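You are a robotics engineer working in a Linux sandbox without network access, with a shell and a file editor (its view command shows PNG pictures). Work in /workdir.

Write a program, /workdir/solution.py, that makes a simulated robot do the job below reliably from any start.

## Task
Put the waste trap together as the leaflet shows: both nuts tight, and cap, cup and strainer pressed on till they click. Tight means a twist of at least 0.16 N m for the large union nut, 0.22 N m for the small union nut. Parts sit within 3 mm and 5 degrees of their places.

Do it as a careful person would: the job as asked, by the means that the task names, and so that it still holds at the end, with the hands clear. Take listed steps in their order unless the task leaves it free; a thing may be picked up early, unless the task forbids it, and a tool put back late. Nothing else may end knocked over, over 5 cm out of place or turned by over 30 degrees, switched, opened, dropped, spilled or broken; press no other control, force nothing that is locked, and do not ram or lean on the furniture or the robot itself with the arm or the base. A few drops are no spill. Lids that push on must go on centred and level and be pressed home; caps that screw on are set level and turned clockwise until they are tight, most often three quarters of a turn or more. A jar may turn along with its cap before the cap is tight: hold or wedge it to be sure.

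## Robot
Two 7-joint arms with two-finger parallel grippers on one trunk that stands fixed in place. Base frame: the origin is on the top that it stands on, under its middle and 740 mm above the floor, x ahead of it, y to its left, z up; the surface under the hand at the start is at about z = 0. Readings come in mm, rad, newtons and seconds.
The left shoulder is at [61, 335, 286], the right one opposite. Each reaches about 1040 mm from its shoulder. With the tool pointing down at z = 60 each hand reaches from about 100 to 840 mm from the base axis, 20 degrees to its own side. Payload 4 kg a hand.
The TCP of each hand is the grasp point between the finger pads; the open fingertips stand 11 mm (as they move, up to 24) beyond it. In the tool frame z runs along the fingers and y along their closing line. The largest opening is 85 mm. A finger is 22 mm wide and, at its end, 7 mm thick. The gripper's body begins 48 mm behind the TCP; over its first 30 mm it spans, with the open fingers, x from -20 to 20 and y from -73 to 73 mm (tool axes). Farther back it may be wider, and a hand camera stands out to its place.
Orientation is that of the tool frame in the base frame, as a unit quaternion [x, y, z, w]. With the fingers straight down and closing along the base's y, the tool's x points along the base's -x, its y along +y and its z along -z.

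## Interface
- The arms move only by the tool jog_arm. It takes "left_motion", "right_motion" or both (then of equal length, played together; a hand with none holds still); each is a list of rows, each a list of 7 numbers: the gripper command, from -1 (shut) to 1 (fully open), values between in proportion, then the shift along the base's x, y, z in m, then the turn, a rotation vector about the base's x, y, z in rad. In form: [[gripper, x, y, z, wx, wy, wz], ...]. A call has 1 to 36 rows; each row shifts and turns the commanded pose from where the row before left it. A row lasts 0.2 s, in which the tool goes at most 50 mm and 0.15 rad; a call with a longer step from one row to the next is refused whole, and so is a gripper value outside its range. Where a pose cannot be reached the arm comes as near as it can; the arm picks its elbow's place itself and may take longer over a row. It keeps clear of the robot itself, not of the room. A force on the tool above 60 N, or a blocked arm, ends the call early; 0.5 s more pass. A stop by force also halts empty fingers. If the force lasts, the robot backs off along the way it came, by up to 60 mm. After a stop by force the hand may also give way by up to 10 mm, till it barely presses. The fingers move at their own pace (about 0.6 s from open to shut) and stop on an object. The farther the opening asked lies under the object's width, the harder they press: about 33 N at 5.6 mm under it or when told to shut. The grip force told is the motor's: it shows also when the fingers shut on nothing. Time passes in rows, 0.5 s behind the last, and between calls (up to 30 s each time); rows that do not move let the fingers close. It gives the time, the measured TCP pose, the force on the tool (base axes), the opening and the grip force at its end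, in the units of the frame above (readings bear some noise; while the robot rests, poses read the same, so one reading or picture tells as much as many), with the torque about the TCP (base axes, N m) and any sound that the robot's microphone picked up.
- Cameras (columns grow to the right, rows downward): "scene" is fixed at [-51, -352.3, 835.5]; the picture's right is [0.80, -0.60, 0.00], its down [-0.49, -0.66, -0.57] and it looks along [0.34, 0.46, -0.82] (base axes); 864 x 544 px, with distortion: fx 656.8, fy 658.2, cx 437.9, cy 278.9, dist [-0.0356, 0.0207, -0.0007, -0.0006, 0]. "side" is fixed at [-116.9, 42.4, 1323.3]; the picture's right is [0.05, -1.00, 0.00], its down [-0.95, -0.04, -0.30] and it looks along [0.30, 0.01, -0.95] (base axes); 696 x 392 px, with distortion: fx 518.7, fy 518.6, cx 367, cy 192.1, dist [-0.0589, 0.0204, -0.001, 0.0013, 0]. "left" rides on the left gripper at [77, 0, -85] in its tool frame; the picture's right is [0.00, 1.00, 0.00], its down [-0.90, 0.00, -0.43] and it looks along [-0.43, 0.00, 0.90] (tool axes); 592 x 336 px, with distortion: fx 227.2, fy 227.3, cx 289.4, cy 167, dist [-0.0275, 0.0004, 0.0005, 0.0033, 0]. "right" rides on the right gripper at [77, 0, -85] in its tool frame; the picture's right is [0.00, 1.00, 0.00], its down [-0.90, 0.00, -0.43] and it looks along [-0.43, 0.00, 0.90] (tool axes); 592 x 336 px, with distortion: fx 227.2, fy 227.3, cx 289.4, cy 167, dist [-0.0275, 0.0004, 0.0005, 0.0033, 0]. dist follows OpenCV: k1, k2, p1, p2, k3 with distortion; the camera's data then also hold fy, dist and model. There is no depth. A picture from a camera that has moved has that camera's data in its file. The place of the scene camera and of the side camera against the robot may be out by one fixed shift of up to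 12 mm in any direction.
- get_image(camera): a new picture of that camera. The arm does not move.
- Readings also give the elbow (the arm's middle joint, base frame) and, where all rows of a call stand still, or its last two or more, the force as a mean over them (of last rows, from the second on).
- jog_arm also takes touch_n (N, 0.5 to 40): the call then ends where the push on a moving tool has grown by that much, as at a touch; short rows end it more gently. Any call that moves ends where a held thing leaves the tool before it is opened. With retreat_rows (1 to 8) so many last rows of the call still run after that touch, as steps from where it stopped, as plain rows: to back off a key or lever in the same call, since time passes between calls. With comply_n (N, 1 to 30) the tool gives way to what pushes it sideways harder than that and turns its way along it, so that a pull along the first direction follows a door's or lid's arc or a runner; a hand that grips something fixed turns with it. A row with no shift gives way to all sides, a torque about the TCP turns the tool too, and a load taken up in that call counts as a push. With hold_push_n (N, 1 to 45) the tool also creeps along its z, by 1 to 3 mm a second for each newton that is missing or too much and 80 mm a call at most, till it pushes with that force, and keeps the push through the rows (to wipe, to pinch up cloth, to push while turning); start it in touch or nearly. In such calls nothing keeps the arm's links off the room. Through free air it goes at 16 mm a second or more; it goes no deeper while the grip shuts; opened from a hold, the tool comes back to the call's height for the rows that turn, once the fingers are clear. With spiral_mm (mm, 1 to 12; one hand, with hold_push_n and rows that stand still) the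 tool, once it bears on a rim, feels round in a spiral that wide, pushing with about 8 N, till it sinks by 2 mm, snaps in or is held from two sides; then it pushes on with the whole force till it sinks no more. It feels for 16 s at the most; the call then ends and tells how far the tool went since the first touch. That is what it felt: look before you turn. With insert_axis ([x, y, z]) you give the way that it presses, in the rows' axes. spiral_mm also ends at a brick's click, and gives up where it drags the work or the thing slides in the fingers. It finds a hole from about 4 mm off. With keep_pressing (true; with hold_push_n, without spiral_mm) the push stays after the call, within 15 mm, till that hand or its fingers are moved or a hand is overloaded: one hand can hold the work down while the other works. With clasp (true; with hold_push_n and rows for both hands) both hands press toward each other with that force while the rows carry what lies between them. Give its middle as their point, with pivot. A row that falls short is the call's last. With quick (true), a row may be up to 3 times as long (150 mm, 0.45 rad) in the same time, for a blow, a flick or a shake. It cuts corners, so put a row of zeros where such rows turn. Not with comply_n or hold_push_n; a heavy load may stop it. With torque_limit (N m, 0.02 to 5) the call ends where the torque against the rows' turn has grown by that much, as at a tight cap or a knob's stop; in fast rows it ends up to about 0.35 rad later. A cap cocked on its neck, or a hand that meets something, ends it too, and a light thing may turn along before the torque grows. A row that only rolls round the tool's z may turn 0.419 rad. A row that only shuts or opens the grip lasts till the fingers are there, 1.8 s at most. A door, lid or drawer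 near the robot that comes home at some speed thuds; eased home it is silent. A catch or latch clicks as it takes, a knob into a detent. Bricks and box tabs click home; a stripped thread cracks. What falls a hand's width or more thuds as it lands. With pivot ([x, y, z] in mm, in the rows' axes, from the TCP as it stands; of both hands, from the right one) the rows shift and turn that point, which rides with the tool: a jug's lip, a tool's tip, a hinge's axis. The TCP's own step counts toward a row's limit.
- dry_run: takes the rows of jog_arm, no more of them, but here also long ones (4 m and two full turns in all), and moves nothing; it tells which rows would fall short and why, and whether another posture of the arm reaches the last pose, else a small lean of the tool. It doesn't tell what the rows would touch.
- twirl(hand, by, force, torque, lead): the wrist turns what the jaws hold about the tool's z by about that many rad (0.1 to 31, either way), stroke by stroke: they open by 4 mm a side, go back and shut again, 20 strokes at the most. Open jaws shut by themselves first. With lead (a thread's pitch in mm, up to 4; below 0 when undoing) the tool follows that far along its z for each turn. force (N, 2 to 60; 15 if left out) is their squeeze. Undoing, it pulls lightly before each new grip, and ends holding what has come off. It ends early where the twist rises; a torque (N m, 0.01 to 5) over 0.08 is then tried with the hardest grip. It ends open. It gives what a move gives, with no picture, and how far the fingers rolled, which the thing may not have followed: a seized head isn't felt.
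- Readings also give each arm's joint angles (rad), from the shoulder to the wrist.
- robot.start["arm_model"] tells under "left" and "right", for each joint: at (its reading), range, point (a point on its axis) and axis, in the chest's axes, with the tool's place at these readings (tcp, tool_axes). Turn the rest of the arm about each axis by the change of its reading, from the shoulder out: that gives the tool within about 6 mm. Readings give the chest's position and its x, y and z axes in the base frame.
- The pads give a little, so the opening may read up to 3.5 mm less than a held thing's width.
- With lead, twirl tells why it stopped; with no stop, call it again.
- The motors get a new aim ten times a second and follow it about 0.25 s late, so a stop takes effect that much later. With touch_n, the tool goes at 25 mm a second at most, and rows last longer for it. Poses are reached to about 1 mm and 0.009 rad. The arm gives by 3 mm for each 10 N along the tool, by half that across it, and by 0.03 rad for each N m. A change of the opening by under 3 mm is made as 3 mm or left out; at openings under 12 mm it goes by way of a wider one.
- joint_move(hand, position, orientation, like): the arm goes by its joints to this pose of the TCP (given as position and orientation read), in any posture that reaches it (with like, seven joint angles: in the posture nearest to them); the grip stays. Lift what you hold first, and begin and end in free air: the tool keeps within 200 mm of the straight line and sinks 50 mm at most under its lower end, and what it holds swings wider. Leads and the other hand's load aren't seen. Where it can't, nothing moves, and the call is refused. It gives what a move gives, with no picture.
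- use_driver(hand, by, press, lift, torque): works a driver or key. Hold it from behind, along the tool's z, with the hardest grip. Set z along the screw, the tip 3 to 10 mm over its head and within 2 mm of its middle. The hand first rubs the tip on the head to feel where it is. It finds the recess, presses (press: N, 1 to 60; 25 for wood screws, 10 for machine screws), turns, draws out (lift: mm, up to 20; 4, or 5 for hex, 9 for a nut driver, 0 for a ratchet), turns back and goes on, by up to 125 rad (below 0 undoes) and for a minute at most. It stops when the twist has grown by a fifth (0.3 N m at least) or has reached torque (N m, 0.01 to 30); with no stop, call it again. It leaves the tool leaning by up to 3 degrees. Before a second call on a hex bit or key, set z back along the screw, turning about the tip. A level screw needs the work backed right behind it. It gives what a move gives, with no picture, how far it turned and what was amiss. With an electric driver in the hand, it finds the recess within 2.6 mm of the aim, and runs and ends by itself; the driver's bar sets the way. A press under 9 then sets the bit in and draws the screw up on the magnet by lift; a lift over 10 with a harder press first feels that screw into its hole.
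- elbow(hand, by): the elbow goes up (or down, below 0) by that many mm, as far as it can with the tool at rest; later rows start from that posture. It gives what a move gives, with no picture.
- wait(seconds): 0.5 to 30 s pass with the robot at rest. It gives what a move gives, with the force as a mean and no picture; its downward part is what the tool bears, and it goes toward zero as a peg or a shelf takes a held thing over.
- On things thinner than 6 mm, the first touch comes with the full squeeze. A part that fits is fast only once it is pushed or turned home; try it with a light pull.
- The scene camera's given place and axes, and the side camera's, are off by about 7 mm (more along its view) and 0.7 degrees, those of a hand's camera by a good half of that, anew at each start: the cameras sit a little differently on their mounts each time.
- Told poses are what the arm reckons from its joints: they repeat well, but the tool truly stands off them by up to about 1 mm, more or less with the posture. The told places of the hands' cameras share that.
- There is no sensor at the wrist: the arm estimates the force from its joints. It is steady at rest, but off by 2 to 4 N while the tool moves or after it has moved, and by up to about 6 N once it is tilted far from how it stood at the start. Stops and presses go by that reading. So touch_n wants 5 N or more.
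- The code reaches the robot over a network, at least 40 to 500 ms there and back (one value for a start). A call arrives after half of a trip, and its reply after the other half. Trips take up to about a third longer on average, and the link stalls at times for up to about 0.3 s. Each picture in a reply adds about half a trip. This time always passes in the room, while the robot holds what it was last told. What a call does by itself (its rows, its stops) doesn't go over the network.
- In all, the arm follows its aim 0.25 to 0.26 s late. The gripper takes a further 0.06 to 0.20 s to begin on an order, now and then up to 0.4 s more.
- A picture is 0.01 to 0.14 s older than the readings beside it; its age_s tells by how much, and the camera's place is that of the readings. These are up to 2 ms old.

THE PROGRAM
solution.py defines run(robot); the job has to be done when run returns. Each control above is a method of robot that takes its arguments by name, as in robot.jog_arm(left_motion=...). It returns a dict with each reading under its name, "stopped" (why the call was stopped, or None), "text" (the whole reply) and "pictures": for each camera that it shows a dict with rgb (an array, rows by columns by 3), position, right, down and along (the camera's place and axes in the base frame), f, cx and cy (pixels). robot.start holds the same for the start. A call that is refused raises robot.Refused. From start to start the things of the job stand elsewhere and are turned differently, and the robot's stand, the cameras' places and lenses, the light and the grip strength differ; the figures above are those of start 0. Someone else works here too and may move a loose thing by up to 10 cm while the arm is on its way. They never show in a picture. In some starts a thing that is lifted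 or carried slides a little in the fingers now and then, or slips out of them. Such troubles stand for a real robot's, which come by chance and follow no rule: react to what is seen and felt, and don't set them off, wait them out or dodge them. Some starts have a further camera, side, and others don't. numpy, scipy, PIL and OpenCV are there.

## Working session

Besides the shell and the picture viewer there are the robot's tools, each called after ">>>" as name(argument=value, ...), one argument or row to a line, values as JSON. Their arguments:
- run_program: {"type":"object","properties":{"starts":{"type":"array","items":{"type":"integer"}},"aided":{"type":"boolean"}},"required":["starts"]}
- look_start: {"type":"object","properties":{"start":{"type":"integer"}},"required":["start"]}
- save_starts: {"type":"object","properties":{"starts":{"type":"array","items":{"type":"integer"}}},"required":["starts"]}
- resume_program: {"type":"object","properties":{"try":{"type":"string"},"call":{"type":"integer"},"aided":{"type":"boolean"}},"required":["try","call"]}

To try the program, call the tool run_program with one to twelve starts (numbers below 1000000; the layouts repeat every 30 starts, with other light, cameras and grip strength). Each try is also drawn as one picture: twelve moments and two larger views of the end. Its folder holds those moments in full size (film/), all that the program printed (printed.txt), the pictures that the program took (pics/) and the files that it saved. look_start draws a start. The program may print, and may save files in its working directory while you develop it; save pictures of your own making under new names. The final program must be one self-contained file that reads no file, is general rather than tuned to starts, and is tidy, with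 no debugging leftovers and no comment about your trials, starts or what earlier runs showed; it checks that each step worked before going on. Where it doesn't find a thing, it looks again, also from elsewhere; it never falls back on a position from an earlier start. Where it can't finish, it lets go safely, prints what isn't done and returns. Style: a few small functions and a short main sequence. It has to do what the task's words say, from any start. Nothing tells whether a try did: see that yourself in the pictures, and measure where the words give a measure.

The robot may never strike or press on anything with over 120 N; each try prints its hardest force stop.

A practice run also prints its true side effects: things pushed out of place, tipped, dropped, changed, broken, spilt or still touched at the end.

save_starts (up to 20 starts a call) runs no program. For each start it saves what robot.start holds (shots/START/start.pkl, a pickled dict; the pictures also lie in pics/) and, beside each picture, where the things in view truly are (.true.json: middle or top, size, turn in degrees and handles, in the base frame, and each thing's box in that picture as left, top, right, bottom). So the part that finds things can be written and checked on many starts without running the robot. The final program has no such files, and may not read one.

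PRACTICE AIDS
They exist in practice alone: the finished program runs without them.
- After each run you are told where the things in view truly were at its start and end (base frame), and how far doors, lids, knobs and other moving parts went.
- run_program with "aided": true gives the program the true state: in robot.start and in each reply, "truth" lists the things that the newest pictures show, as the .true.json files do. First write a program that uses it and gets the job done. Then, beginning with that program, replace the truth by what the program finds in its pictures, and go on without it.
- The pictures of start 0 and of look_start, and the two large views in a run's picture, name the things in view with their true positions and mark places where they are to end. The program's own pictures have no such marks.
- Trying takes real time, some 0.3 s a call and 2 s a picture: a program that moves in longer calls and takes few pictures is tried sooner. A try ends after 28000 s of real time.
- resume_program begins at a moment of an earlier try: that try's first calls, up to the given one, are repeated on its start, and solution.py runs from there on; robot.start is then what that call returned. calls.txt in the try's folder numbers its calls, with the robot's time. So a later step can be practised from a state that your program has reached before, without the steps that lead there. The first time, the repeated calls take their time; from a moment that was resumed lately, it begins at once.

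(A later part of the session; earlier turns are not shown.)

View /workdir/start0/pics/000_scene.png

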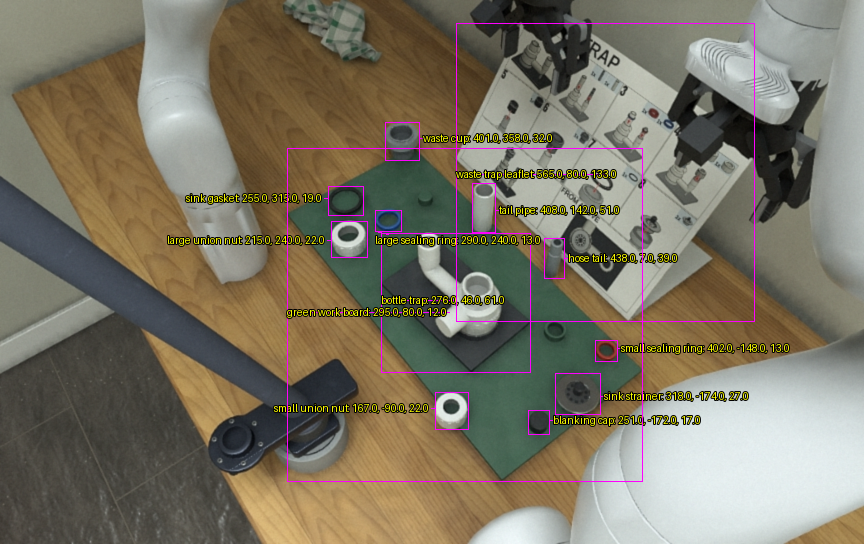

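```bash
cd /workdir; cat dev.py; for r in 63 69 89 85; do echo == $r; ./sm 043_start$r red 40; done
```

```text
import pickle, glob, json, sys, time, os
os.environ.setdefault('OPENBLAS_NUM_THREADS','1')
SRC=''.join(open(f).read() for f in sorted(glob.glob('/workdir/src/*.py')))
open('/tmp/SRC.py','w').write(SRC)
exec(compile(SRC,'/tmp/SRC.py','exec'))
exec(open('/workdir/devtools.py').read())
== 63
 247.0 < offset (308.13, -105.00, 0.00)
 247.0 < plan_grasp G(left [ 347. -126.3 37.2] slant 45 open 21 [-0.61 1. 1.52 -0.94 1.04 2.42])
 261.4 view 35 ([352.0, -139.0, 13.0], 0)
 265.9 < plan_grasp G(left [ 341. -152.8 37.2] slant 45 open 21 [-1.44 0.95 1.7 1.22 0.84 -2.45])
 278.3 < plan_parking ([ 320.3 -162.5 37.6], [ 0.7 0. 0.7 -0. -1. 0. 0.7 -0. -0.7])
 279.6 . l [ 320.7 -162.7 68.1] f [ 1.6 3.6 -0.4] w 0.0 34.8 ['row 3: the held thing left the tool; SYNC']
 279.6 ! set_down it slipped out of the fingers
 281.7 > search [ 320.7 -162.7 68.1] [call 105]
 284.9 view 38 ([344.0, -142.0, 13.0], 0)
 313.5 < find_parts {red:<[ 343.7 -144.4 12.5] t0.0>, blue:<[251.3 -74.2 12.5] t0.0>, cap:<[ 236.2 -135.3 17. ] t0.0>, strainer:<[ 392.8 -221.5 19. ] 
 313.5 < offset (306.96, -105.00, 0.00)
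 313.5 < plan_grasp G(left [ 341.7 -128.7 37.2] slant 45 open 21 [-0.62 1. 1.53 -0.94 1.04 2.42])
 340.8 < plan_grasp G(left [ 333.5 -156.7 37.2] slant 45 open 21 [-1.46 0.95 1.69 1.2 0.85 -2.45])
 351.4 < plan_parking ([ 320.3 -162.5 37.9], [ 0.7 0. 0.7 -0. -1. 0. 0.7 -0. -0.7])
 357.6 < offset (304.00, -105.00, 0.00)
 357.6 < plan_grasp G(left [ 320.5 -162.7 37.2] slant 45 open 21 [-1.49 0.96 1.65 1.15 0.89 -2.44])
 362.0 view 47 ([328.0, -150.0, 13.0], 0)
 366.4 < plan_grasp G(left [ 325.1 -135.7 37.2] slant 45 open 21 [-0.65 0.99 1.57 -0.98 1.01 2.44])
 377.6 < plan_parking ([ 328. -109.3 37.3], [-0.5 -0.7 -0.5 -0.5 0.7 -0.5 0.7 0. -0.7])
 384.4 < offset (283.25, -105.00, 0.00)
 384.4 < plan_grasp G(left [ 329.7 -109.2 37.2] slant 45 open 21 [-0.61 1. 1.52 -0.87 1.09 2.46])
 388.1 view 50 ([332.0, -125.0, 13.0], 0)
 392.7 < plan_grasp G(left [ 329.1 -111. 37.2] slant 45 open 21 [-0.6 0.97 1.61 -0.96 1.01 2.48])
 404.2 < plan_parking ([ 328. -109.3 37.4], [-0.5 -0.7 -0.5 -0.5 0.7 -0.5 0.7 0. -0.7])
 405.8 . l [ 328.2 -109.3 67. ] f [ 1.9 2.1 -0.2] w 0.0 34.8 ['row 3: the held thing left the tool; SYNC']
 405.8 ! set_down it slipped out of the fingers
 415.5 > search [ 328.2 -109.3 67. ] [call 158]
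 442.7 < find_parts {red:<[ 330.8 -126.7 12.5] t0.0>, blue:<[250.8 -74.2 12.5] t0.0>, cap:<[ 235.7 -135.9 17. ] t0.0>, strainer:<[ 392.3 -221.8 19. ] 
 442.7 < offset (285.48, -105.00, 0.00)
 442.7 < plan_grasp G(left [ 328.8 -111. 37.2] slant 45 open 21 [-0.6 0.97 1.61 -0.96 1.01 2.48])
 472.4 < plan_grasp G(left [ 328.9 -111.1 37.2] slant 45 open 21 [-0.6 0.97 1.61 -0.96 1.01 2.48])
 482.6 < plan_parking ([ 328. -109.3 37.8], [-0.5 -0.7 -0.5 -0.5 0.7 -0.5 0.7 0. -0.7])
 489.0 < offset (283.61, -105.00, 0.01)
 489.0 < plan_grasp G(left [ 326.6 -109.5 37.2] slant 45 open 21 [-0.6 0.95 1.69 -1.04 0.94 2.51])
 492.4 view 62 ([333.0, -124.0, 13.0], 0)
 496.9 < plan_grasp G(left [ 329.9 -109.7 37.2] slant 45 open 21 [-0.6 0.97 1.61 -0.96 1.01 2.48])
 508.5 < plan_parking ([ 328. -109.3 37. ], [-0.5 -0.7 -0.5 -0.5 0.7 -0.5 0.7 0. -0.7])
== 69
 217.6 < offset (159.12, -105.00, 0.00)
 217.6 ! plan_grasp the fingers find no room round it
 220.5 > search [262.7 -46.1 12.5] [call 90]
 222.9 view 34 ([264.0, -48.0, 13.0], 0)
 246.7 < find_parts {red:<[262.8 -47.6 12.5] t0.0>, snut:<[321.9 -69.6 21.5] t0.0>, cap:<[ 363.4 -166.5 17. ] t0.0>}
 246.7 < offset (160.36, -105.00, 0.00)
 246.7 ! plan_grasp the fingers find no room round it
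 267.4 > search [262.8 -47.6 12.5] [call 104]
 292.2 < find_parts {red:<[262.7 -47.6 12.5] t0.0>, snut:<[321.7 -69.7 21.5] t0.0>, cap:<[ 363.5 -166.5 17. ] t0.0>}
 292.2 < offset (160.05, -105.00, 0.00)
 292.2 ! plan_grasp the fingers find no room round it
 315.0 > search [262.7 -47.6 12.5] [call 118]
 339.6 < find_parts {red:<[262.9 -47.5 12.5] t0.0>, snut:<[322. -69.5 21.5] t0.0>, cap:<[ 363.6 -166.4 17. ] t0.0>}
 339.6 < offset (160.00, -105.00, 0.00)
 339.6 ! plan_grasp the fingers find no room round it
 362.4 > search [262.9 -47.5 12.5] [call 132]
 387.0 < find_parts {red:<[263. -47.6 12.5] t0.0>, snut:<[321.9 -69.5 21.5] t0.0>, cap:<[ 363.7 -166.6 17. ] t0.0>}
 387.0 < offset (160.03, -105.00, 0.00)
 387.0 ! plan_grasp the fingers find no room round it
 407.6 > search [263. -47.6 12.5] [call 146]
 432.3 < find_parts {red:<[262.9 -47.6 12.5] t0.0>, snut:<[321.9 -69.6 21.5] t0.0>, cap:<[ 363.6 -166.6 17. ] t0.0>}
 432.3 < offset (160.25, -105.00, 0.00)
 432.3 ! plan_grasp the fingers find no room round it
== 89
 208.3 < offset (98.34, -105.00, 0.00)
 208.3 ! plan_grasp the fingers find no room round it
 211.2 > search [249.8 -48.9 12.5] [call 90]
 213.4 view 34 ([250.0, -50.0, 13.0], 0)
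 240.4 < find_parts {red:<[249.6 -48.7 12.5] t0.0>, cap:<[251.8 97.8 17. ] t0.0>, snut:<[ 232.2 -175.2 21.5] t0.0>}
 240.4 < offset (98.34, -105.00, 0.00)
 240.4 ! plan_grasp the fingers find no room round it
 269.9 > search [249.6 -48.7 12.5] [call 104]
 295.4 < find_parts {red:<[249.6 -48.8 12.5] t0.0>, cap:<[251.5 97.5 17. ] t0.0>, snut:<[ 232.3 -175.2 21.5] t0.0>}
 295.4 < offset (98.24, -105.00, 0.00)
 295.4 ! plan_grasp the fingers find no room round it
 323.9 > search [249.6 -48.8 12.5] [call 118]
 349.9 < find_parts {red:<[249.5 -48.7 12.5] t0.0>, cap:<[251.4 97.7 17. ] t0.0>, snut:<[ 232.2 -175.1 21.5] t0.0>}
 349.9 < offset (98.34, -105.00, 0.00)
 349.9 ! plan_grasp the fingers find no room round it
 381.7 > search [249.5 -48.7 12.5] [call 132]
 407.9 < find_parts {red:<[249.6 -48.6 12.5] t0.0>, cap:<[251.4 97.7 17. ] t0.0>, snut:<[ 232.3 -175. 21.5] t0.0>}
 407.9 < offset (98.30, -105.00, 0.00)
 407.9 ! plan_grasp the fingers find no room round it
 439.7 > search [249.6 -48.6 12.5] [call 146]
 466.1 < find_parts {red:<[249.5 -48.8 12.5] t0.0>, cap:<[251.4 97.6 17. ] t0.0>, snut:<[ 232.3 -175.3 21.5] t0.0>}
 466.1 < offset (98.36, -105.00, 0.00)
 466.1 ! plan_grasp the fingers find no room round it
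== 85
 223.2 < offset (170.78, -105.00, 0.00)
 223.2 < plan_grasp G(left [ 310.3 -216.7 37.2] slant 45 open 21 [-0.78 1.05 1.39 -0.99 1.01 2.27])
 237.2 view 34 ([312.0, -233.0, 13.0], 0)
 242.4 < plan_grasp G(left [ 311.4 -216.4 37.2] slant 45 open 21 [-0.77 1.05 1.39 -0.99 1.01 2.27])
 257.6 view 37 ([316.0, -25.0, 200.0], 1)
 260.1 > hook_on red [call 102]
 271.4 > press red [call 109]
 290.2 . l [328.8 -60.1 210.5] f [ 0.1 0. -1.1] w 24.0 0.0 ['row 4: the held thing left the tool; SYNC']
 290.2 > inspect red [call 118]
 292.4 view 38 ([326.0, -60.0, 162.0], 44)
 301.4 < offset (3.42, 45.16, 0.82)
 301.4 < offset (3.42, 45.16, 0.82)
 301.4 ! plan_grasp the fingers find no room round it
 306.1 > inspect red [call 126]
 316.9 < offset (3.18, 45.42, 0.78)
 316.9 ! plan_grasp the fingers find no room round it
 326.4 > inspect red [call 136]
 337.9 < offset (3.62, 45.86, 0.81)
 337.9 ! plan_grasp the fingers find no room round it
 348.0 > inspect red [call 146]
 359.3 < offset (3.10, 45.50, 0.78)
 359.3 ! plan_grasp the fingers find no room round it
 368.9 > inspect red [call 156]
 380.3 < offset (3.60, 45.30, 0.83)
 380.3 ! plan_grasp the fingers find no room round it
```

```bash
cd /workdir; for d in runs/0[0-3]*; do echo "== $d $(ls $d | tr '\n' ' ' | cut -c1-80)"; head -c 420 $d/printed.txt | head -6; done 2>/dev/null | cut -c1-200 | head -230
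```

```text
== runs/003_start0 calls.txt film film.png pics printed.txt solution.py 
/workdir/runs/003_start0 ['.link', 'solution.py', 'printed.txt', 'pics'] solution.py
['Refused', 'start']
time_s: 3.5
left_position: [446.8, 109.3, 323.5]
left_orientation: [-0.001, 1.0, 0.0, 0.0]
left_ft_force: [0.0, 0.5, 0.4]
== runs/004_start0 calls.txt film film.png out.pkl pics printed.txt solution.py 
[{'name': 'bottle trap', 'centre': [276.0, 46.0, 61.0], 'size': [200.0, 122.0, 105.0], 'yaw': 95.0, 'tilt': 0, 'foot_top_z': [8.0, 113.0]}, {'name': 'tail pipe', 'centre': [408.0, 142.0, 51.0], 'size'
start 0.0 [446.8 109.3 323.6] [0.   0.   0.11] [0. 0. 0.] [0. 0. 0.] 85.0 0.0
[0, 0, 0] 1.1 [446.8 109.1 323.6] [0. 0. 0.] [0.2 0.7 0.4] [-0.1   0.02  0.  ] 85.0 0.0
[-50, 0, 0] 1.8 [396.6 109.9 323.3] [ 0.   -0.23  0.11] [-0.1 -0.9  1. ] [ 0.04  0.03 -0.05] 85.0 0.0
[0, 0, 0] 2.6 [397.  109.7 323.5] [0.   0.   0.11] [ 0.  -0.5  1.2] [-0.02  0.03 -0.07] 85.0 0.1
[0, 0, 0] 3.4 [397.  109.7 323.4] [0.   0.   0.11] [ 0.== runs/006_start0 calls.txt film film.png out.pkl pics printed.txt solution.py 
pipe at 13.1 [432.2 135.2 156.3] f [ 0.9 -1.6 -1.9] m [0.13 0.08 0.09] w 48.4 0.1 ['right hand out of reach, approached as far as the arm can: row 3 (row 3: the arm would meet the other arm; short by 
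pipe light 14.2 [430.8 135.6 157.4] f [-0.1 -0.1 -1.6] m == runs/007_start30 calls.txt film film.png out.pkl pics printed.txt solution.py 
red shut 14.8 [ 401.  -148.2   33.6] f [-1.3  0.4 -1. ] m [-0.02 -0.16 -0.05] w 28.8 1.3 
red up 16.6 [ 401.5 -148.1  219.9] f [ 1.4  0.3 -1.2] m [ 0.07  0.17 -0.01] w 28.4 0.0 
show 25.6 [399.7  49.7 390.8] f [-0.9 -0.1 -1.7] m [ 0.02 -0.2   0.08] w 28.4 0.2 
show 29.1 [400.3  49.8 380.4] f [ 1.9  0.3 -1.8] m [0.08 0.06 0.23] w 28.0 0.0 
snut shut 49.9 [167.  -90.1  36.7] f [-1.3  1.2 -0.9] m [-0.14 -0.33  0.04] w 4== runs/008_start30 calls.txt film film.png out.pkl pics printed.txt solution.py 
pipe shut 11.4 [407.4 141.6  86.7] f [ 0.1  1.  -0.8] m [-0.13 -0.01  0.03] w 32.0 41.8 
pipe up 14.1 [406.5 141.8 260.2] f [ 0.2 -1.6 -1.8] m [ 0.21 -0.1   0.09] w 32.0 41.7 
above 17.6 [282.2  -0.6 195.9] f [-0.6  0.9 -1.2] m [-0.03 -0.19 -0.11] w 32.0 42.1 
1.6 [282.1  -0.4] [ 0.   0.1 -0.6] | -0.3 [282.2  -1.8] [-0.8  0.8 -1.2] | -2.1 [281.9  -0.7] [-0.8  1.7  0.9] | -2.8 [281.6  -0.3] [-2.3  2.2  2.5] | -3.5 [28== runs/009_start30 calls.txt film film.p
blue 2 (39.2, 0.8) (38.8, 0.8) (38.8, 0.1)   truth blue ([289.0, 241.0, 13.0], [41.0, 41.0, 9.0], 0, -90.0)
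blue 4 (37.6, 0.9) (37.2, 0.7) (36.8, 0.1)   truth blue ([290.0, 240.0, 13.0], [41.0, 41.0, 9.0], 0, -90.0)
blue 5 (36.0, 0.1) (36.0, 0.5) (36.0, 0.0)   truth blue ([290.0, 240.0, 13.0], [41.0, 41.0, 9.0], 0, -90.0)
blue 6 (35.2, 0.1) (35.2, 0.4) (35.2, 0.0)   truth blue ([290.0, 239.0, 13.0], [41.0, 41.0, 9.0]== runs/010_start30 calls.txt film film.png out.pkl pics printed.txt solution.py 
red2 80.2 [ 401.5 -147.9   31.9] f [-0.1 -0.4 -2.1] m [ 0.01 -0.19  0.01] w 28.0 1.2 
red5 81.7 [ 401.5 -147.9   32. ] f [-0.1 -0.3 -1.8] m [ 0.02 -0.13  0.03] w 24.8 1.1 
red8 83.2 [ 401.3 -147.8   32.3] f [-0.4  0.  -1.1] m [ 0.15 -0.15  0.02] w 22.0 2.6 
red11 84.9 [ 401.9 -147.5   32.6] f [-0.2  0.1 -1.8] m [ 0.18 -0.15 -0.13] w 20.0 4.1 
red14 86.5 [ 401.9 -147.6   32.7] f [-0.2 -0.8 -1.8] m [ 0.26 -0.24 -0.13] == runs/011_start30 calls.txt film film.png out.pkl pics printed.txt solution.py 
red shut 81.5 [ 401.4 -147.5   40.9] f [-0.6 -0.4  7.1] m [ 0.09  0.17 -0.15] w 16.0 1.1 
red up 84.7 [ 401.3 -148.6  270.1] f [-0.2 -0.2 -1.9] m [ 0.02 -0.18  0.02] w 15.6 0.0 
   truth red ([402.0, -147.0, 13.0], [30.0, 30.0, 9.0], 0, -172.0)
   truth red ([402.0, -147.0, 13.0], [30.0, 30.0, 9.0], 0, -172.0)
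   truth red ([402.0, -147.0, 13.0], [30.0, 30.0, 9.0], 0, -172.0)
2.8 [ 1.  -0.6 -0.4] 15.6 | 0.8 [ 1.4 -0.== runs/012_start30 calls.txt film film.png out.pkl pics printed.txt solution.py 
red shut 81.3 [ 401.5 -147.1   35.3] f [-0.4 -0.7  1.7] m [ 0.08  0.03 -0.08] w 14.4 41.5 
red up 84.3 [ 401.7 -147.6  269. ] f [-0.2 -0.1 -2.2] m [ 0.13 -0.16  0.  ] w 14.4 41.9 
   truth red ([402.0, -148.0, 246.0], [30.0, 30.0, 9.0], 0, -175.0)
   truth red ([272.0, 99.0, 216.0], [30.0, 30.0, 9.0], 0, -175.0)
   truth red ([272.0, 100.0, 173.0], [30.0, 30.0, 9.0], 0, -174.0)
1.6 3.8 [-0.6 -0.3 -0.6] 14.4 | 0.3 2.5== runs/013_start30 calls.txt film film.png out.pkl pics printed.txt solution.py 
13.1 [-0.4 -0.4 -0.5] | 11.0 [-0.8 -0.1 -0.2] | 8.7 [-0.7  0.7 -0.1] | 6.7 [-1.8  0.5 -0.7] | 4.6 [-1.3  0.7 -0.4] | 2.5 [-0.8  0.1 -1. ] | 0.6 [-1.5  0.6 -0.9] | -0.9 [-1.1  0.5 -0.5] | -2.9 [-1.1  0
 137.7 [281.4   0.3 166.6] f [ 0.6  0.6 -0.6] m [-0.11 -0.07  0.14] w 34== runs/014_start30 calls.txt film film.png out.pkl pics printed.txt solution.py 
taken
0 184.6 [281.7  -0.3 135.4] f [-1.2 -2.2  6.7] m [ 0.14 -0.07  0.13] w 52.8 41.7 
1 185.8 [281.8  -0.6 135.2] f [-1.1 -0.4  6.7] m [-0.01  0.   -0.06] w 52.8 42.2 
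2 187.0 [281.6  -0.9 135.1] f [-2.6 -3.9  7.3] m [0.14 0.06 0.  ] w 52.8 41.7 
   truth lnut ([281.0, 0.0, 118.0], [53.0, 53.0, 27.0], 0, -141.0)
   truth trap ([276.0, 45.0, 61.0], [200.0, 122.0, 105.0], 0, 95.0)
== runs/015_start30 calls.txt film film.png out.pkl pics printed.txt solution.py 
0 235.3 [281.5  -0.1 131.4] f [-0.7  0.5 -1.6] m [ 0.08 -0.18  0.04] w 66.0 0.0 ['fingers rolled: 6.301', 'strokes: 4']
[ 1.34  0.47  0.5   1.94 -0.3   0.81 -1.75] ['stopped', 'time_s', 'left_position', 'left_orientation', 'left_ft_force', 'left_mean force', 'left_moment', 'left_opening', 'left_gripper_force', 'left_jo
0.3 273.2 [280.1   0.2 131.3] f [ 0.4 -1.1 -1.3] m [ 0.21 -0.02  0.11] w 66.4 0.1 ['fingers rolled: 0.035', 'strokes: 2', 'stopped: the twist at the wrist rose to the torque asked for']
   truth lnut ([281.0, 0.0, 113.0], [53.0, 53.0, 27.0], 0, -90.0)
   truth trap ([276.0, 45.0, 61.0], [200.0, 122.0, 105.0], 0, 95.0)
0.4 285.3 [279.1   0.6 131.3] f [-0.1  0.3 -1.5] m [ 0.05 -0.07  0.09] w 65.2 0.0 ['fingers rolled: == runs/017_start30 calls.txt film film.png out.pkl pics printed.txt solution.py 
snut shut 277.1 [168.8 -87.7  40.5] f [ 0.   0.3 -0.5] m [-0.01 -0.24  0.02] w 42.0 42.2 
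snut up 280.2 [169.2 -88.  270. ] f [-1.1 -0.2 -2.4] m [ 0.03 -0.22  0.  ] w 42.0 41.3 
   truth snut ([167.0, -88.0, 251.0], [42.0, 42.0, 27.0], 0, -18.0)
 283.6 [168.6 -87.8 269.8] f [-1.5 -0.2 -2.3] m [ 0.15 -0.27 -0.16] w 42.0 41.7 ["right hand out of reach, approached as far as the arm can: row 1 (row 1: the arm would meet == runs/018_start30 calls.
[ 1.13 -0.08 -0.01  1.99 -0.    1.23  2.  ] [ 1.16 -0.07  0.    1.98 -0.    1.23  1.98]
snut shut 276.4 [168.1 -89.3  40.9] f [ 0.4  0.2 -2. ] m [ 0.01 -0.01 -0.04] w 41.6 41.1 
snut up 279.6 [168.1 -89.5 290.4] f [ 0.2 -0.5 -1.4] m [ 0.09 -0.12  0.  ] w 41.6 41.5 
[ 1.2  -0.08  0.05  1.99  0.    1.23  1.99] [ 1.16 -0.07  0.    1.98 -0.    1.23  1.98]
   truth snut ([273.0, 100.0, 184.0], [42.0, 42.0, 27.0], 0, -18.0== runs/019_start30 calls.txt film film.png out.pkl pics printed.txt solution.py 
[-0.09  0.11 -0.02  1.8   0.    1.23 -3.06] [-0.07  0.11  0.    1.8   0.    1.23 -3.07]
cup shut 430.1 [401.2 355.8  58.6] f [ 0.9 -0.4  1.3] m [ 0.12  0.2  -0.01] w 58.0 42.0 
cup up 433.2 [401.8 355.8 290.2] f [-0.7  0.2 -3.1] m [ 0.07  0.04 -0.15] w 58.0 41.8 
[ 0.32  0.11  0.45  1.81 -0.05  1.23 -3.  ] [-0.07  0.11  0.    1.8   0.    1.23 -3.07]
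   truth cup ([281.0, -4.0, 202.0], [58.0, 58.0, 48.0], 0, 135.0)
  == runs/020_start30 calls.txt film film.png out.pkl pics printed.txt solution.py 
[-0.94  0.23 -1.04  1.78  0.21  1.25  2.29] [-0.07  0.11  0.    1.8   0.    1.23  2.51]
cup shut 421.1 [400.7 357.7  58.7] f [-0.5  0.3  0.6] m [-0.01  0.06  0.  ] w 57.6 41.6 
cup up 424.1 [401.1 357.6 289.7] f [-1.   0.1  0.3] m [0.01 0.01 0.01] w 57.6 41.5 
[-0.94  0.23 -1.03  1.78  0.21  1.25  2.3 ] [-0.07  0.11  0.    1.8   0.    1.23  2.51]
fixed 429.0 [281.8   0.3 227.9] f [-0.5  2.4  0.6] m [-0.25  0.02 -0.13== runs/021_start30 calls.txt film film.png out.pkl pics printed.txt solution.py 
fixed 488.5 [255.7 289.6  61.3] f [-0.3 -0.5 -0.6] m [ 0.22  0.1  -0.02] w 24.0 0.0 
touch 490.3 [255.5 290.4  39.6] f [-0.5 -1.   3.4] m [ 0.24  0.1  -0.01] w 23.6 0.0 
15.244097223284342
shut 493.9 [255.4 291.2  39.9] f [0.4 1.  1.4] m [0.24 0.05 0.06] w 8.8 41.2 
   truth gasket ([256.0, 316.0, 20.0], [58.0, 58.0, 5.0], 3, -91.0)
   truth gasket ([256.0, 314.0, 37.0], [58.0, 58.0, 5.0], 3, -91.0)
== runs/022_start30 calls.txt film film.png out.pkl pics printed.txt solution.py 
[ 0.49  0.02 -0.05  1.9  -0.    1.22  2.6 ] [ 0.56  0.02  0.    1.9  -0.    1.22  2.58]
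strainer shut 528.5 [ 318.9 -173.4   53.3] f [ 1.1  0.4 -1.9] m [ 0.02  0.03 -0.03] w 14.8 41.7 
strainer up 531.6 [ 317.9 -174.   290.6] f [-0.2 -0.7 -1. ] m [ 0.09 -0.07 -0.04] w 14.8 41.6 
[ 0.47  0.01 -0.07  1.9  -0.    1.22  2.61] [ 0.56  0.02  0.    1.9  -0.    1.22  2.58]
fixed 536.6 [282.  -0. 252.] f [ 1.  -0.7 -1.3] m [ == runs/023_start11 calls.txt film film.png out.pkl pics printed.txt solution.py 
right park [-0.69  0.05 -0.08  1.73  0.01  1.36  2.18] [-0.6   0.05  0.    1.74 -0.    1.36  2.17] 6.0
[ 0.37  0.66 -0.72  1.65  0.49  1.02  1.94] [0.83 0.55 0.   1.65 0.   0.94 2.36] 43.9
left park [-0.74  0.06 -0.13  1.73  0.01  1.36  2.18] [-0.6   0.05  0.    1.74  0.    1.36  2.17] 51.0
[ 0.19  0.7  -0.94  1.72  0.64  1.06  1.79] [ 0.79  0.51  0.    1.72 -0.    0.91  2.36] 90.6
real 162.6822862625122
== runs/023_start12 calls.txt film film.png out.pkl pics printed.txt solution.py 
right park [-0.57  0.05  0.05  1.73 -0.01  1.36  2.2 ] [-0.6   0.05  0.    1.74 -0.    1.36  2.17] 8.7
[ 0.43  0.55 -0.73  1.85  0.45  0.92  1.94] [0.95 0.44 0.   1.85 0.   0.85 2.36] 35.9
left park [-0.66  0.06 -0.04  1.73  0.    1.35  2.19] [-0.6   0.05  0.    1.74  0.    1.36  2.17] 42.1
[ 0.27  0.64 -0.99  1.86  0.63  0.99  1.76] [0.94 0.43 0.   1.87 0.   0.84 2.36] 73.8
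real 136.04119229316711
== runs/023_start17 calls.txt film film.png out.pkl pics printed.txt solution.py 
right park [-0.36  0.04  0.27  1.74 -0.01  1.35  2.2 ] [-0.6   0.05  0.    1.74 -0.    1.36  2.17] 8.3
[ 0.59  0.79 -0.77  1.42  0.57  1.16  1.93] [1.02 0.67 0.   1.42 0.   1.05 2.36] 40.6
left park [-0.74  0.06 -0.12  1.73  0.01  1.36  2.19] [-0.6   0.05  0.    1.74  0.    1.36  2.17] 48.6
[ 0.04  0.45 -0.8   2.02  0.43  0.84  1.93] [0.65 0.33 0.   2.04 0.   0.77 2.36] 84.6
real 155.6409957408905
== runs/023_start8 calls.txt film film.png out.pkl pics printed.txt solution.py 
right park [-1.07  0.07 -0.48  1.72  0.03  1.36  2.15] [-0.6   0.05  0.    1.74 -0.    1.36  2.17] 4.0
[ 0.13  0.44 -1.04  2.14  0.52  0.83  1.8 ] [ 0.93  0.25  0.    2.16 -0.    0.73  2.36] 34.1
left park [-0.92  0.07 -0.32  1.72  0.02  1.37  2.16] [-0.6   0.05  0.    1.74  0.    1.36  2.17] 39.8
[ 0.44  0.88 -1.25  1.71  0.89  1.24  1.59] [1.15 0.52 0.   1.71 0.   0.91 2.36] 73.2
real 137.21796774864197
== runs/024_start30 SRC.py calls.txt film film.png log.txt pics printed.txt solution.py views.pkl 
(self.robot.get_image(camera=self.side))['pictures'][self.side]
              ~~~~~~~~~^^^^^^^^^^^^^^^^^^^^^^^^^^^^^^^^^^^^^^^^
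  File "<string>", line 43, in _note2
  File "SRC.py", line 657, in note
    self.position, self.force, self.joints = (
    ^^^^^^^^^^^^^^^^^^^^^^^^^^^^^^^^^^^^^^
== runs/024_start42 SRC.py calls.txt film film.png log.txt pics printed.txt solution.py views.pkl 
(self.robot.get_image(camera=self.side))['pictures'][self.side]
              ~~~~~~~~~^^^^^^^^^^^^^^^^^^^^^^^^^^^^^^^^^^^^^^^^
  File "<string>", line 43, in _note2
  File "SRC.py", line 657, in note
    self.position, self.force, self.joints = (
    ^^^^^^^^^^^^^^^^^^^^^^^^^^^^^^^^^^^^^^
== runs/025_start30 SRC.py calls.txt film film.png log.txt pics printed.txt solution.py views.pkl 
29, in find_standing
    layers = [template_of(model, model, (-160, -310, level), (190, 310, level), 7, 100) for level in levels]
              ~~~~~~~~~~~^^^^^^^^^^^^^^^^^^^^^^^^^^^^^^^^^^^^^^^^^^^^^^^^^^^^^^^^^^^^^^
  File "SRC.py", line 207, in template_of
    return np.vstack([inside, shell]), np.r_[np.full(len(inside), 1 / len(inside)), np.full(len(shell), -1 / len(shell))]
                                      == runs/025_start42 SRC.py calls.txt film film.png log.txt pics printed.txt solution.py views.pkl 
Traceback (most recent call last):
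  File "<string>", line 63, in run
  File "SRC.py", line 1241, in run
    scene.survey()
    ~~~~~~~~~~~~^^
  File "<string>", line 22, in g
== runs/026_start30 SRC.py calls.txt film film.png log.txt pics printed.txt solution.py views.pkl 
not done: ['small sealing ring', 'large sealing ring', 'large union nut', 'small union nut', 'blanking cap', 'waste cup', 'sink gasket', 'sink strainer']
sim 433.5 real 783 cpu 57 views 64
== runs/027_start30 SRC.py calls.txt film film.png log.txt pics printed.txt solution.py state_blue.p
hose tail: it does not go on
not done: ['large sealing ring', 'large union nut', 'small union nut', 'blanking cap', 'waste cup', 'sink gasket', 'sink strainer']
sim 439.1 real 983 cpu 44 views 62
== runs/027_start38 SRC.py calls.txt film film.png log.txt pics printed.txt solution.py state_blue.p
small sealing ring: the part slipped out of the fingers
not done: ['large sealing ring', 'large union nut', 'small union nut', 'blanking cap', 'waste cup', 'sink gasket', 'sink strainer']
sim 399.2 real 787 cpu 49 views 70
== runs/027_start41 SRC.py calls.txt film film.png log.txt pics printed.txt solution.py state_blue.p
waste cup: the part slipped out of the fingers
waste cup: the part slipped out of the fingers
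waste cup: the part slipped out of the fingers
waste cup: the part slipped out of the fingers
not done: ['waste cup', 'sink gasket', 'sink strainer']
sim 830.2 real 1802 cpu 70 views 100
== runs/027_start42 SRC.py calls.txt film film.png log.txt pics printed.txt solution.py state_hose.p
not done: ['small sealing ring', 'large sealing ring', 'large union nut', 'small union nut', 'blanking cap', 'waste cup', 'sink gasket', 'sink strainer']
sim 298.6 real 597 cpu 39 views 50
== runs/028_start30 SRC.py calls.txt film film.png log.txt pics printed.txt solution.py views.pkl 
blue 0 0 off [0.07 0.36]
mid [284.1   0.7 200.3] w 35.2 1.1 f [-0.1  0.1 -1.7] | [284.0, 1.0, 177.0] 1
down [283.3   0.2 188.2] w 35.2 0.7 f [0.3 0.7 0.2] | [283.0, 0.0, 177.0] 1
open [283.4   0.4 188.3] w 42.0 0.0 f [ 0.3  0.8 -0.6] | [283.0, 1.0, 118.0] 0
wiggle [283.7   0.7 187.9] w 42.0 0.1 f [ 0.2 -0.3 -1.7] | [283.0, 1.0, 118.0] 0
free [283.7   0.7 188. ] w 52.8 0.0 f [ 0.1 -0.2 -1.5] | [283.0, 1.0, 118.0] 0
== runs/029_start30 SRC.py calls.txt film film.png log.txt pics printed.txt solution.py views.pkl 
blue 1.3 1.3 off [0.97 1.74]
mid [284.5   1.8 200.4] w 35.2 0.9 f [ 1.4  0.5 -1.6] | [284.0, 2.0, 177.0] 2
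down [284.5   2.1 188.5] w 35.2 1.5 f [ 0.5 -0.2  0.7] | [285.0, 2.0, 177.0] 3
open [284.4   2.1 188.4] w 42.0 0.0 f [ 0.5 -0.2 -0.7] | [286.0, 2.0, 172.0] 22
wiggle [284.5   2.1 188.3] w 42.0 0.1 f [-0.1 -0.7 -0.7] | [285.0, 2.0, 172.0] 23
free [284.6   2.1 188.4] w 52.8 0.0 f [-0.1 -0.7 -0.7] | [285.0, 2.0, 17== runs/030_start30 SRC.py calls.txt film film.png log.txt pics printed.txt solution.py views.pkl 
blue -1.8 0 off [-2.18  0.59]
mid [285.4  -1.1 200.3] w 35.6 1.1 f [ 0.  -0.1 -2. ] | [285.0, -1.0, 177.0] 4
down [284.4  -1.8 188.4] w 35.6 1.6 f [ 0.4  0.1 -0.6] | [285.0, -2.0, 177.0] 10
open [284.4  -1.6 188.3] w 42.0 0.0 f [-0.1  0.1 -0.5] | [285.0, -3.0, 173.0] 22
wiggle [284.8  -1.  188.3] w 42.0 0.1 f [-1.2 -1.2 -0.4] | [286.0, -2.0, 172.0] 32
free [284.9  -0.9 188.4] w 52.8 0.1 f [-1.2 -1.1 -0.4] | [286.0, -== runs/031_start42 SRC.py calls.txt film film.png log.txt pics printed.txt solution.py views.pkl 
red 1.3 1.5 off [2.12 1.59]
mid [304.2  -7.3 193.2] w 21.6 0.2 f [-0.8 -1.  -0.7] | [304.0, -13.0, 160.0] 66
down [304.3  -8.  181.3] w 21.9 0.9 f [-1.5 -0.4  1.8] | [302.0, -15.0, 159.0] 74
open [304.3  -7.9 181.2] w 30.8 0.0 f [-1.5 -0.6  0.7] | [302.0, -15.0, 158.0] 74
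wiggle [304.   -8.2 181. ] w 30.8 0.0 f [-0.1 -1.   0.3] | [302.0, -15.0, 158.0] 74
free [303.9  -8.2 181.1] w 41.7 0.2 f [-0.1 -1.   0.4] | [302.0== runs/032_start42 SRC.py calls.txt film film.png log.txt pics printed.txt solution.py views.pkl 
red -1 -2.2 off [-0.3  -1.71]
mid [303.8  -4.  193.2] w 21.6 0.0 f [-0.8 -0.5 -0.5] | [304.0, -1.0, 162.0] 47
down [303.4  -3.5 181.4] w 21.9 1.6 f [-1.3 -0.5  2.6] | [305.0, -1.0, 162.0] 48
open [303.3  -3.4 181.3] w 30.8 0.1 f [-1.5 -0.6  0.6] | [305.0, -1.0, 162.0] 48
wiggle [303.4  -3.4 181.1] w 30.8 0.1 f [-1.8 -1.   0. ] | [305.0, -1.0, 162.0] 48
free [303.6  -3.8 181.2] w 42.0 0.1 f [-1.7 -1.4  0.2] | [305.0, == runs/033_start30 SRC.py calls.txt film film.png log.txt pics printed.txt solution.py views.pkl 
(1.08904403688112, 55.04499702920981, 0.34498697926197236) <[284.4   0.6 172.5] t19.8>
cost 0.5590458260441371 edge [301.64  12.35 169.85]
down [278.7  -4.  170.8] w 60.8 0.0 f [-0.7 -0.4  0.2] | [285.0, 2.0, 172.0] 23
wiped [273.7  -7.2 182.9] w 61.2 0.1 f [-1.1  0.5 -1. ] | [282.0, -1.0, 173.0] 18
back [278.8  -4.3 182.8] w 60.8 0.1 f [-0.9 -0.2 -1.9] | [286.0, 2.0, 172.0] 22
sim 385.1 real 49 cpu 2 views 6
== runs/034_start30 SRC.py calls.txt film film.png log.txt pics printed.txt solution.py views.pkl 
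(2.988271664560895, 55.46508624236364, 0.6331229510293649) <[285.7  -2.7 173. ] t36.3>
cost 0.4169567009388093 edge [295.72 -19.09 164.46]
down [281.3   5.1 165.5] w 60.8 0.1 f [ 0.3  0.5 -0.7] | [286.0, -2.0, 172.0] 32
wiped [278.3   9.4 177.6] w 61.2 0.1 f [-0.8  0.7 -1.8] | [284.0, 0.0, 172.0] 27
back [280.6   4.2 177.3] w 60.8 0.0 f [-1.2  1.1 -1.5] | [286.0, -2.0, 172.0] 28
sim 383.4 real 50 cpu 2 views 6
== runs/035_start42 SRC.py calls.txt film film.png log.txt pics printed.txt solution.py views.pkl 
(3.5112357010368465, 45.746054069143355, 0.8343172436808834) <[304.8  -2.5 163.2] t47.8>
cost 0.5163775772171059 edge [308.2   10.48 155.16]
down [302.3 -11.4 157.8] w 50.0 0.0 f [-0.2  0.1  0.4] | [305.0, -1.0, 162.0] 48
wiped [300.8 -17.3 170.2] w 50.0 0.0 f [-0.3 -0.4  0.3] | [303.0, -6.0, 147.0] 16
back [302.9 -11.  170.3] w 50.0 0.0 f [-1.1 -0.5  0.2] | [304.0, -5.0, 141.0] 13
sim 252.6 real 45 cpu 3 views 6
== runs/036_start42 SRC.py calls.txt film film.png log.txt pics printed.txt solution.py views.pkl 
(8.810117259335755, 41.9128738562346, 1.2766837239759152) <[302.2 -15.1 159.4] t73.1>
cost 0.5479077037467007 edge [300.39 -23.54 146.36]
down [304.9  -1.4 149.3] w 50.0 0.0 f [-0.1 -0.3 -1. ] | [302.0, -15.0, 158.0] 74
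wiped [306.4   3.7 161.6] w 50.0 0.0 f [-1.3 -1.  -0.9] | [303.0, -12.0, 160.0] 70
back [304.7  -2.  161.7] w 50.0 0.1 f [ 0.   0.  -0.3] | [302.0, -15.0, 158.0] 75
sim 253.1 real 54 cpu 3 views 6
== runs/037_start30 SRC.py calls.txt film film.png log.txt pics printed.txt solution.py views.pkl 
0.994547127624591 [305.91 245.96  36.74] [ 0.  0. -1.]
at [306.  246.7  37.4] w 17.6 0.1 f [ 0.  -0.2  0.3] | [292.0, 239.0, 13.0] 0
shut [306.  246.7  37.3] w 7.6 41.3 f [ 0.  -0.2  0.5] | [292.0, 238.0, 14.0] 3
up [306.  246.5  62. ] w 7.6 42.2 f [ 1.  -0.3 -1.5] | [292.0, 238.0, 38.0] 3
<[292.  238.2  37.7] t0.4>
over [299.3   4.4 224.3] w 7.6 42.2 f [ 0.4  1.5 -0.9] | [284.0, 0.0, 200.0] 3
```

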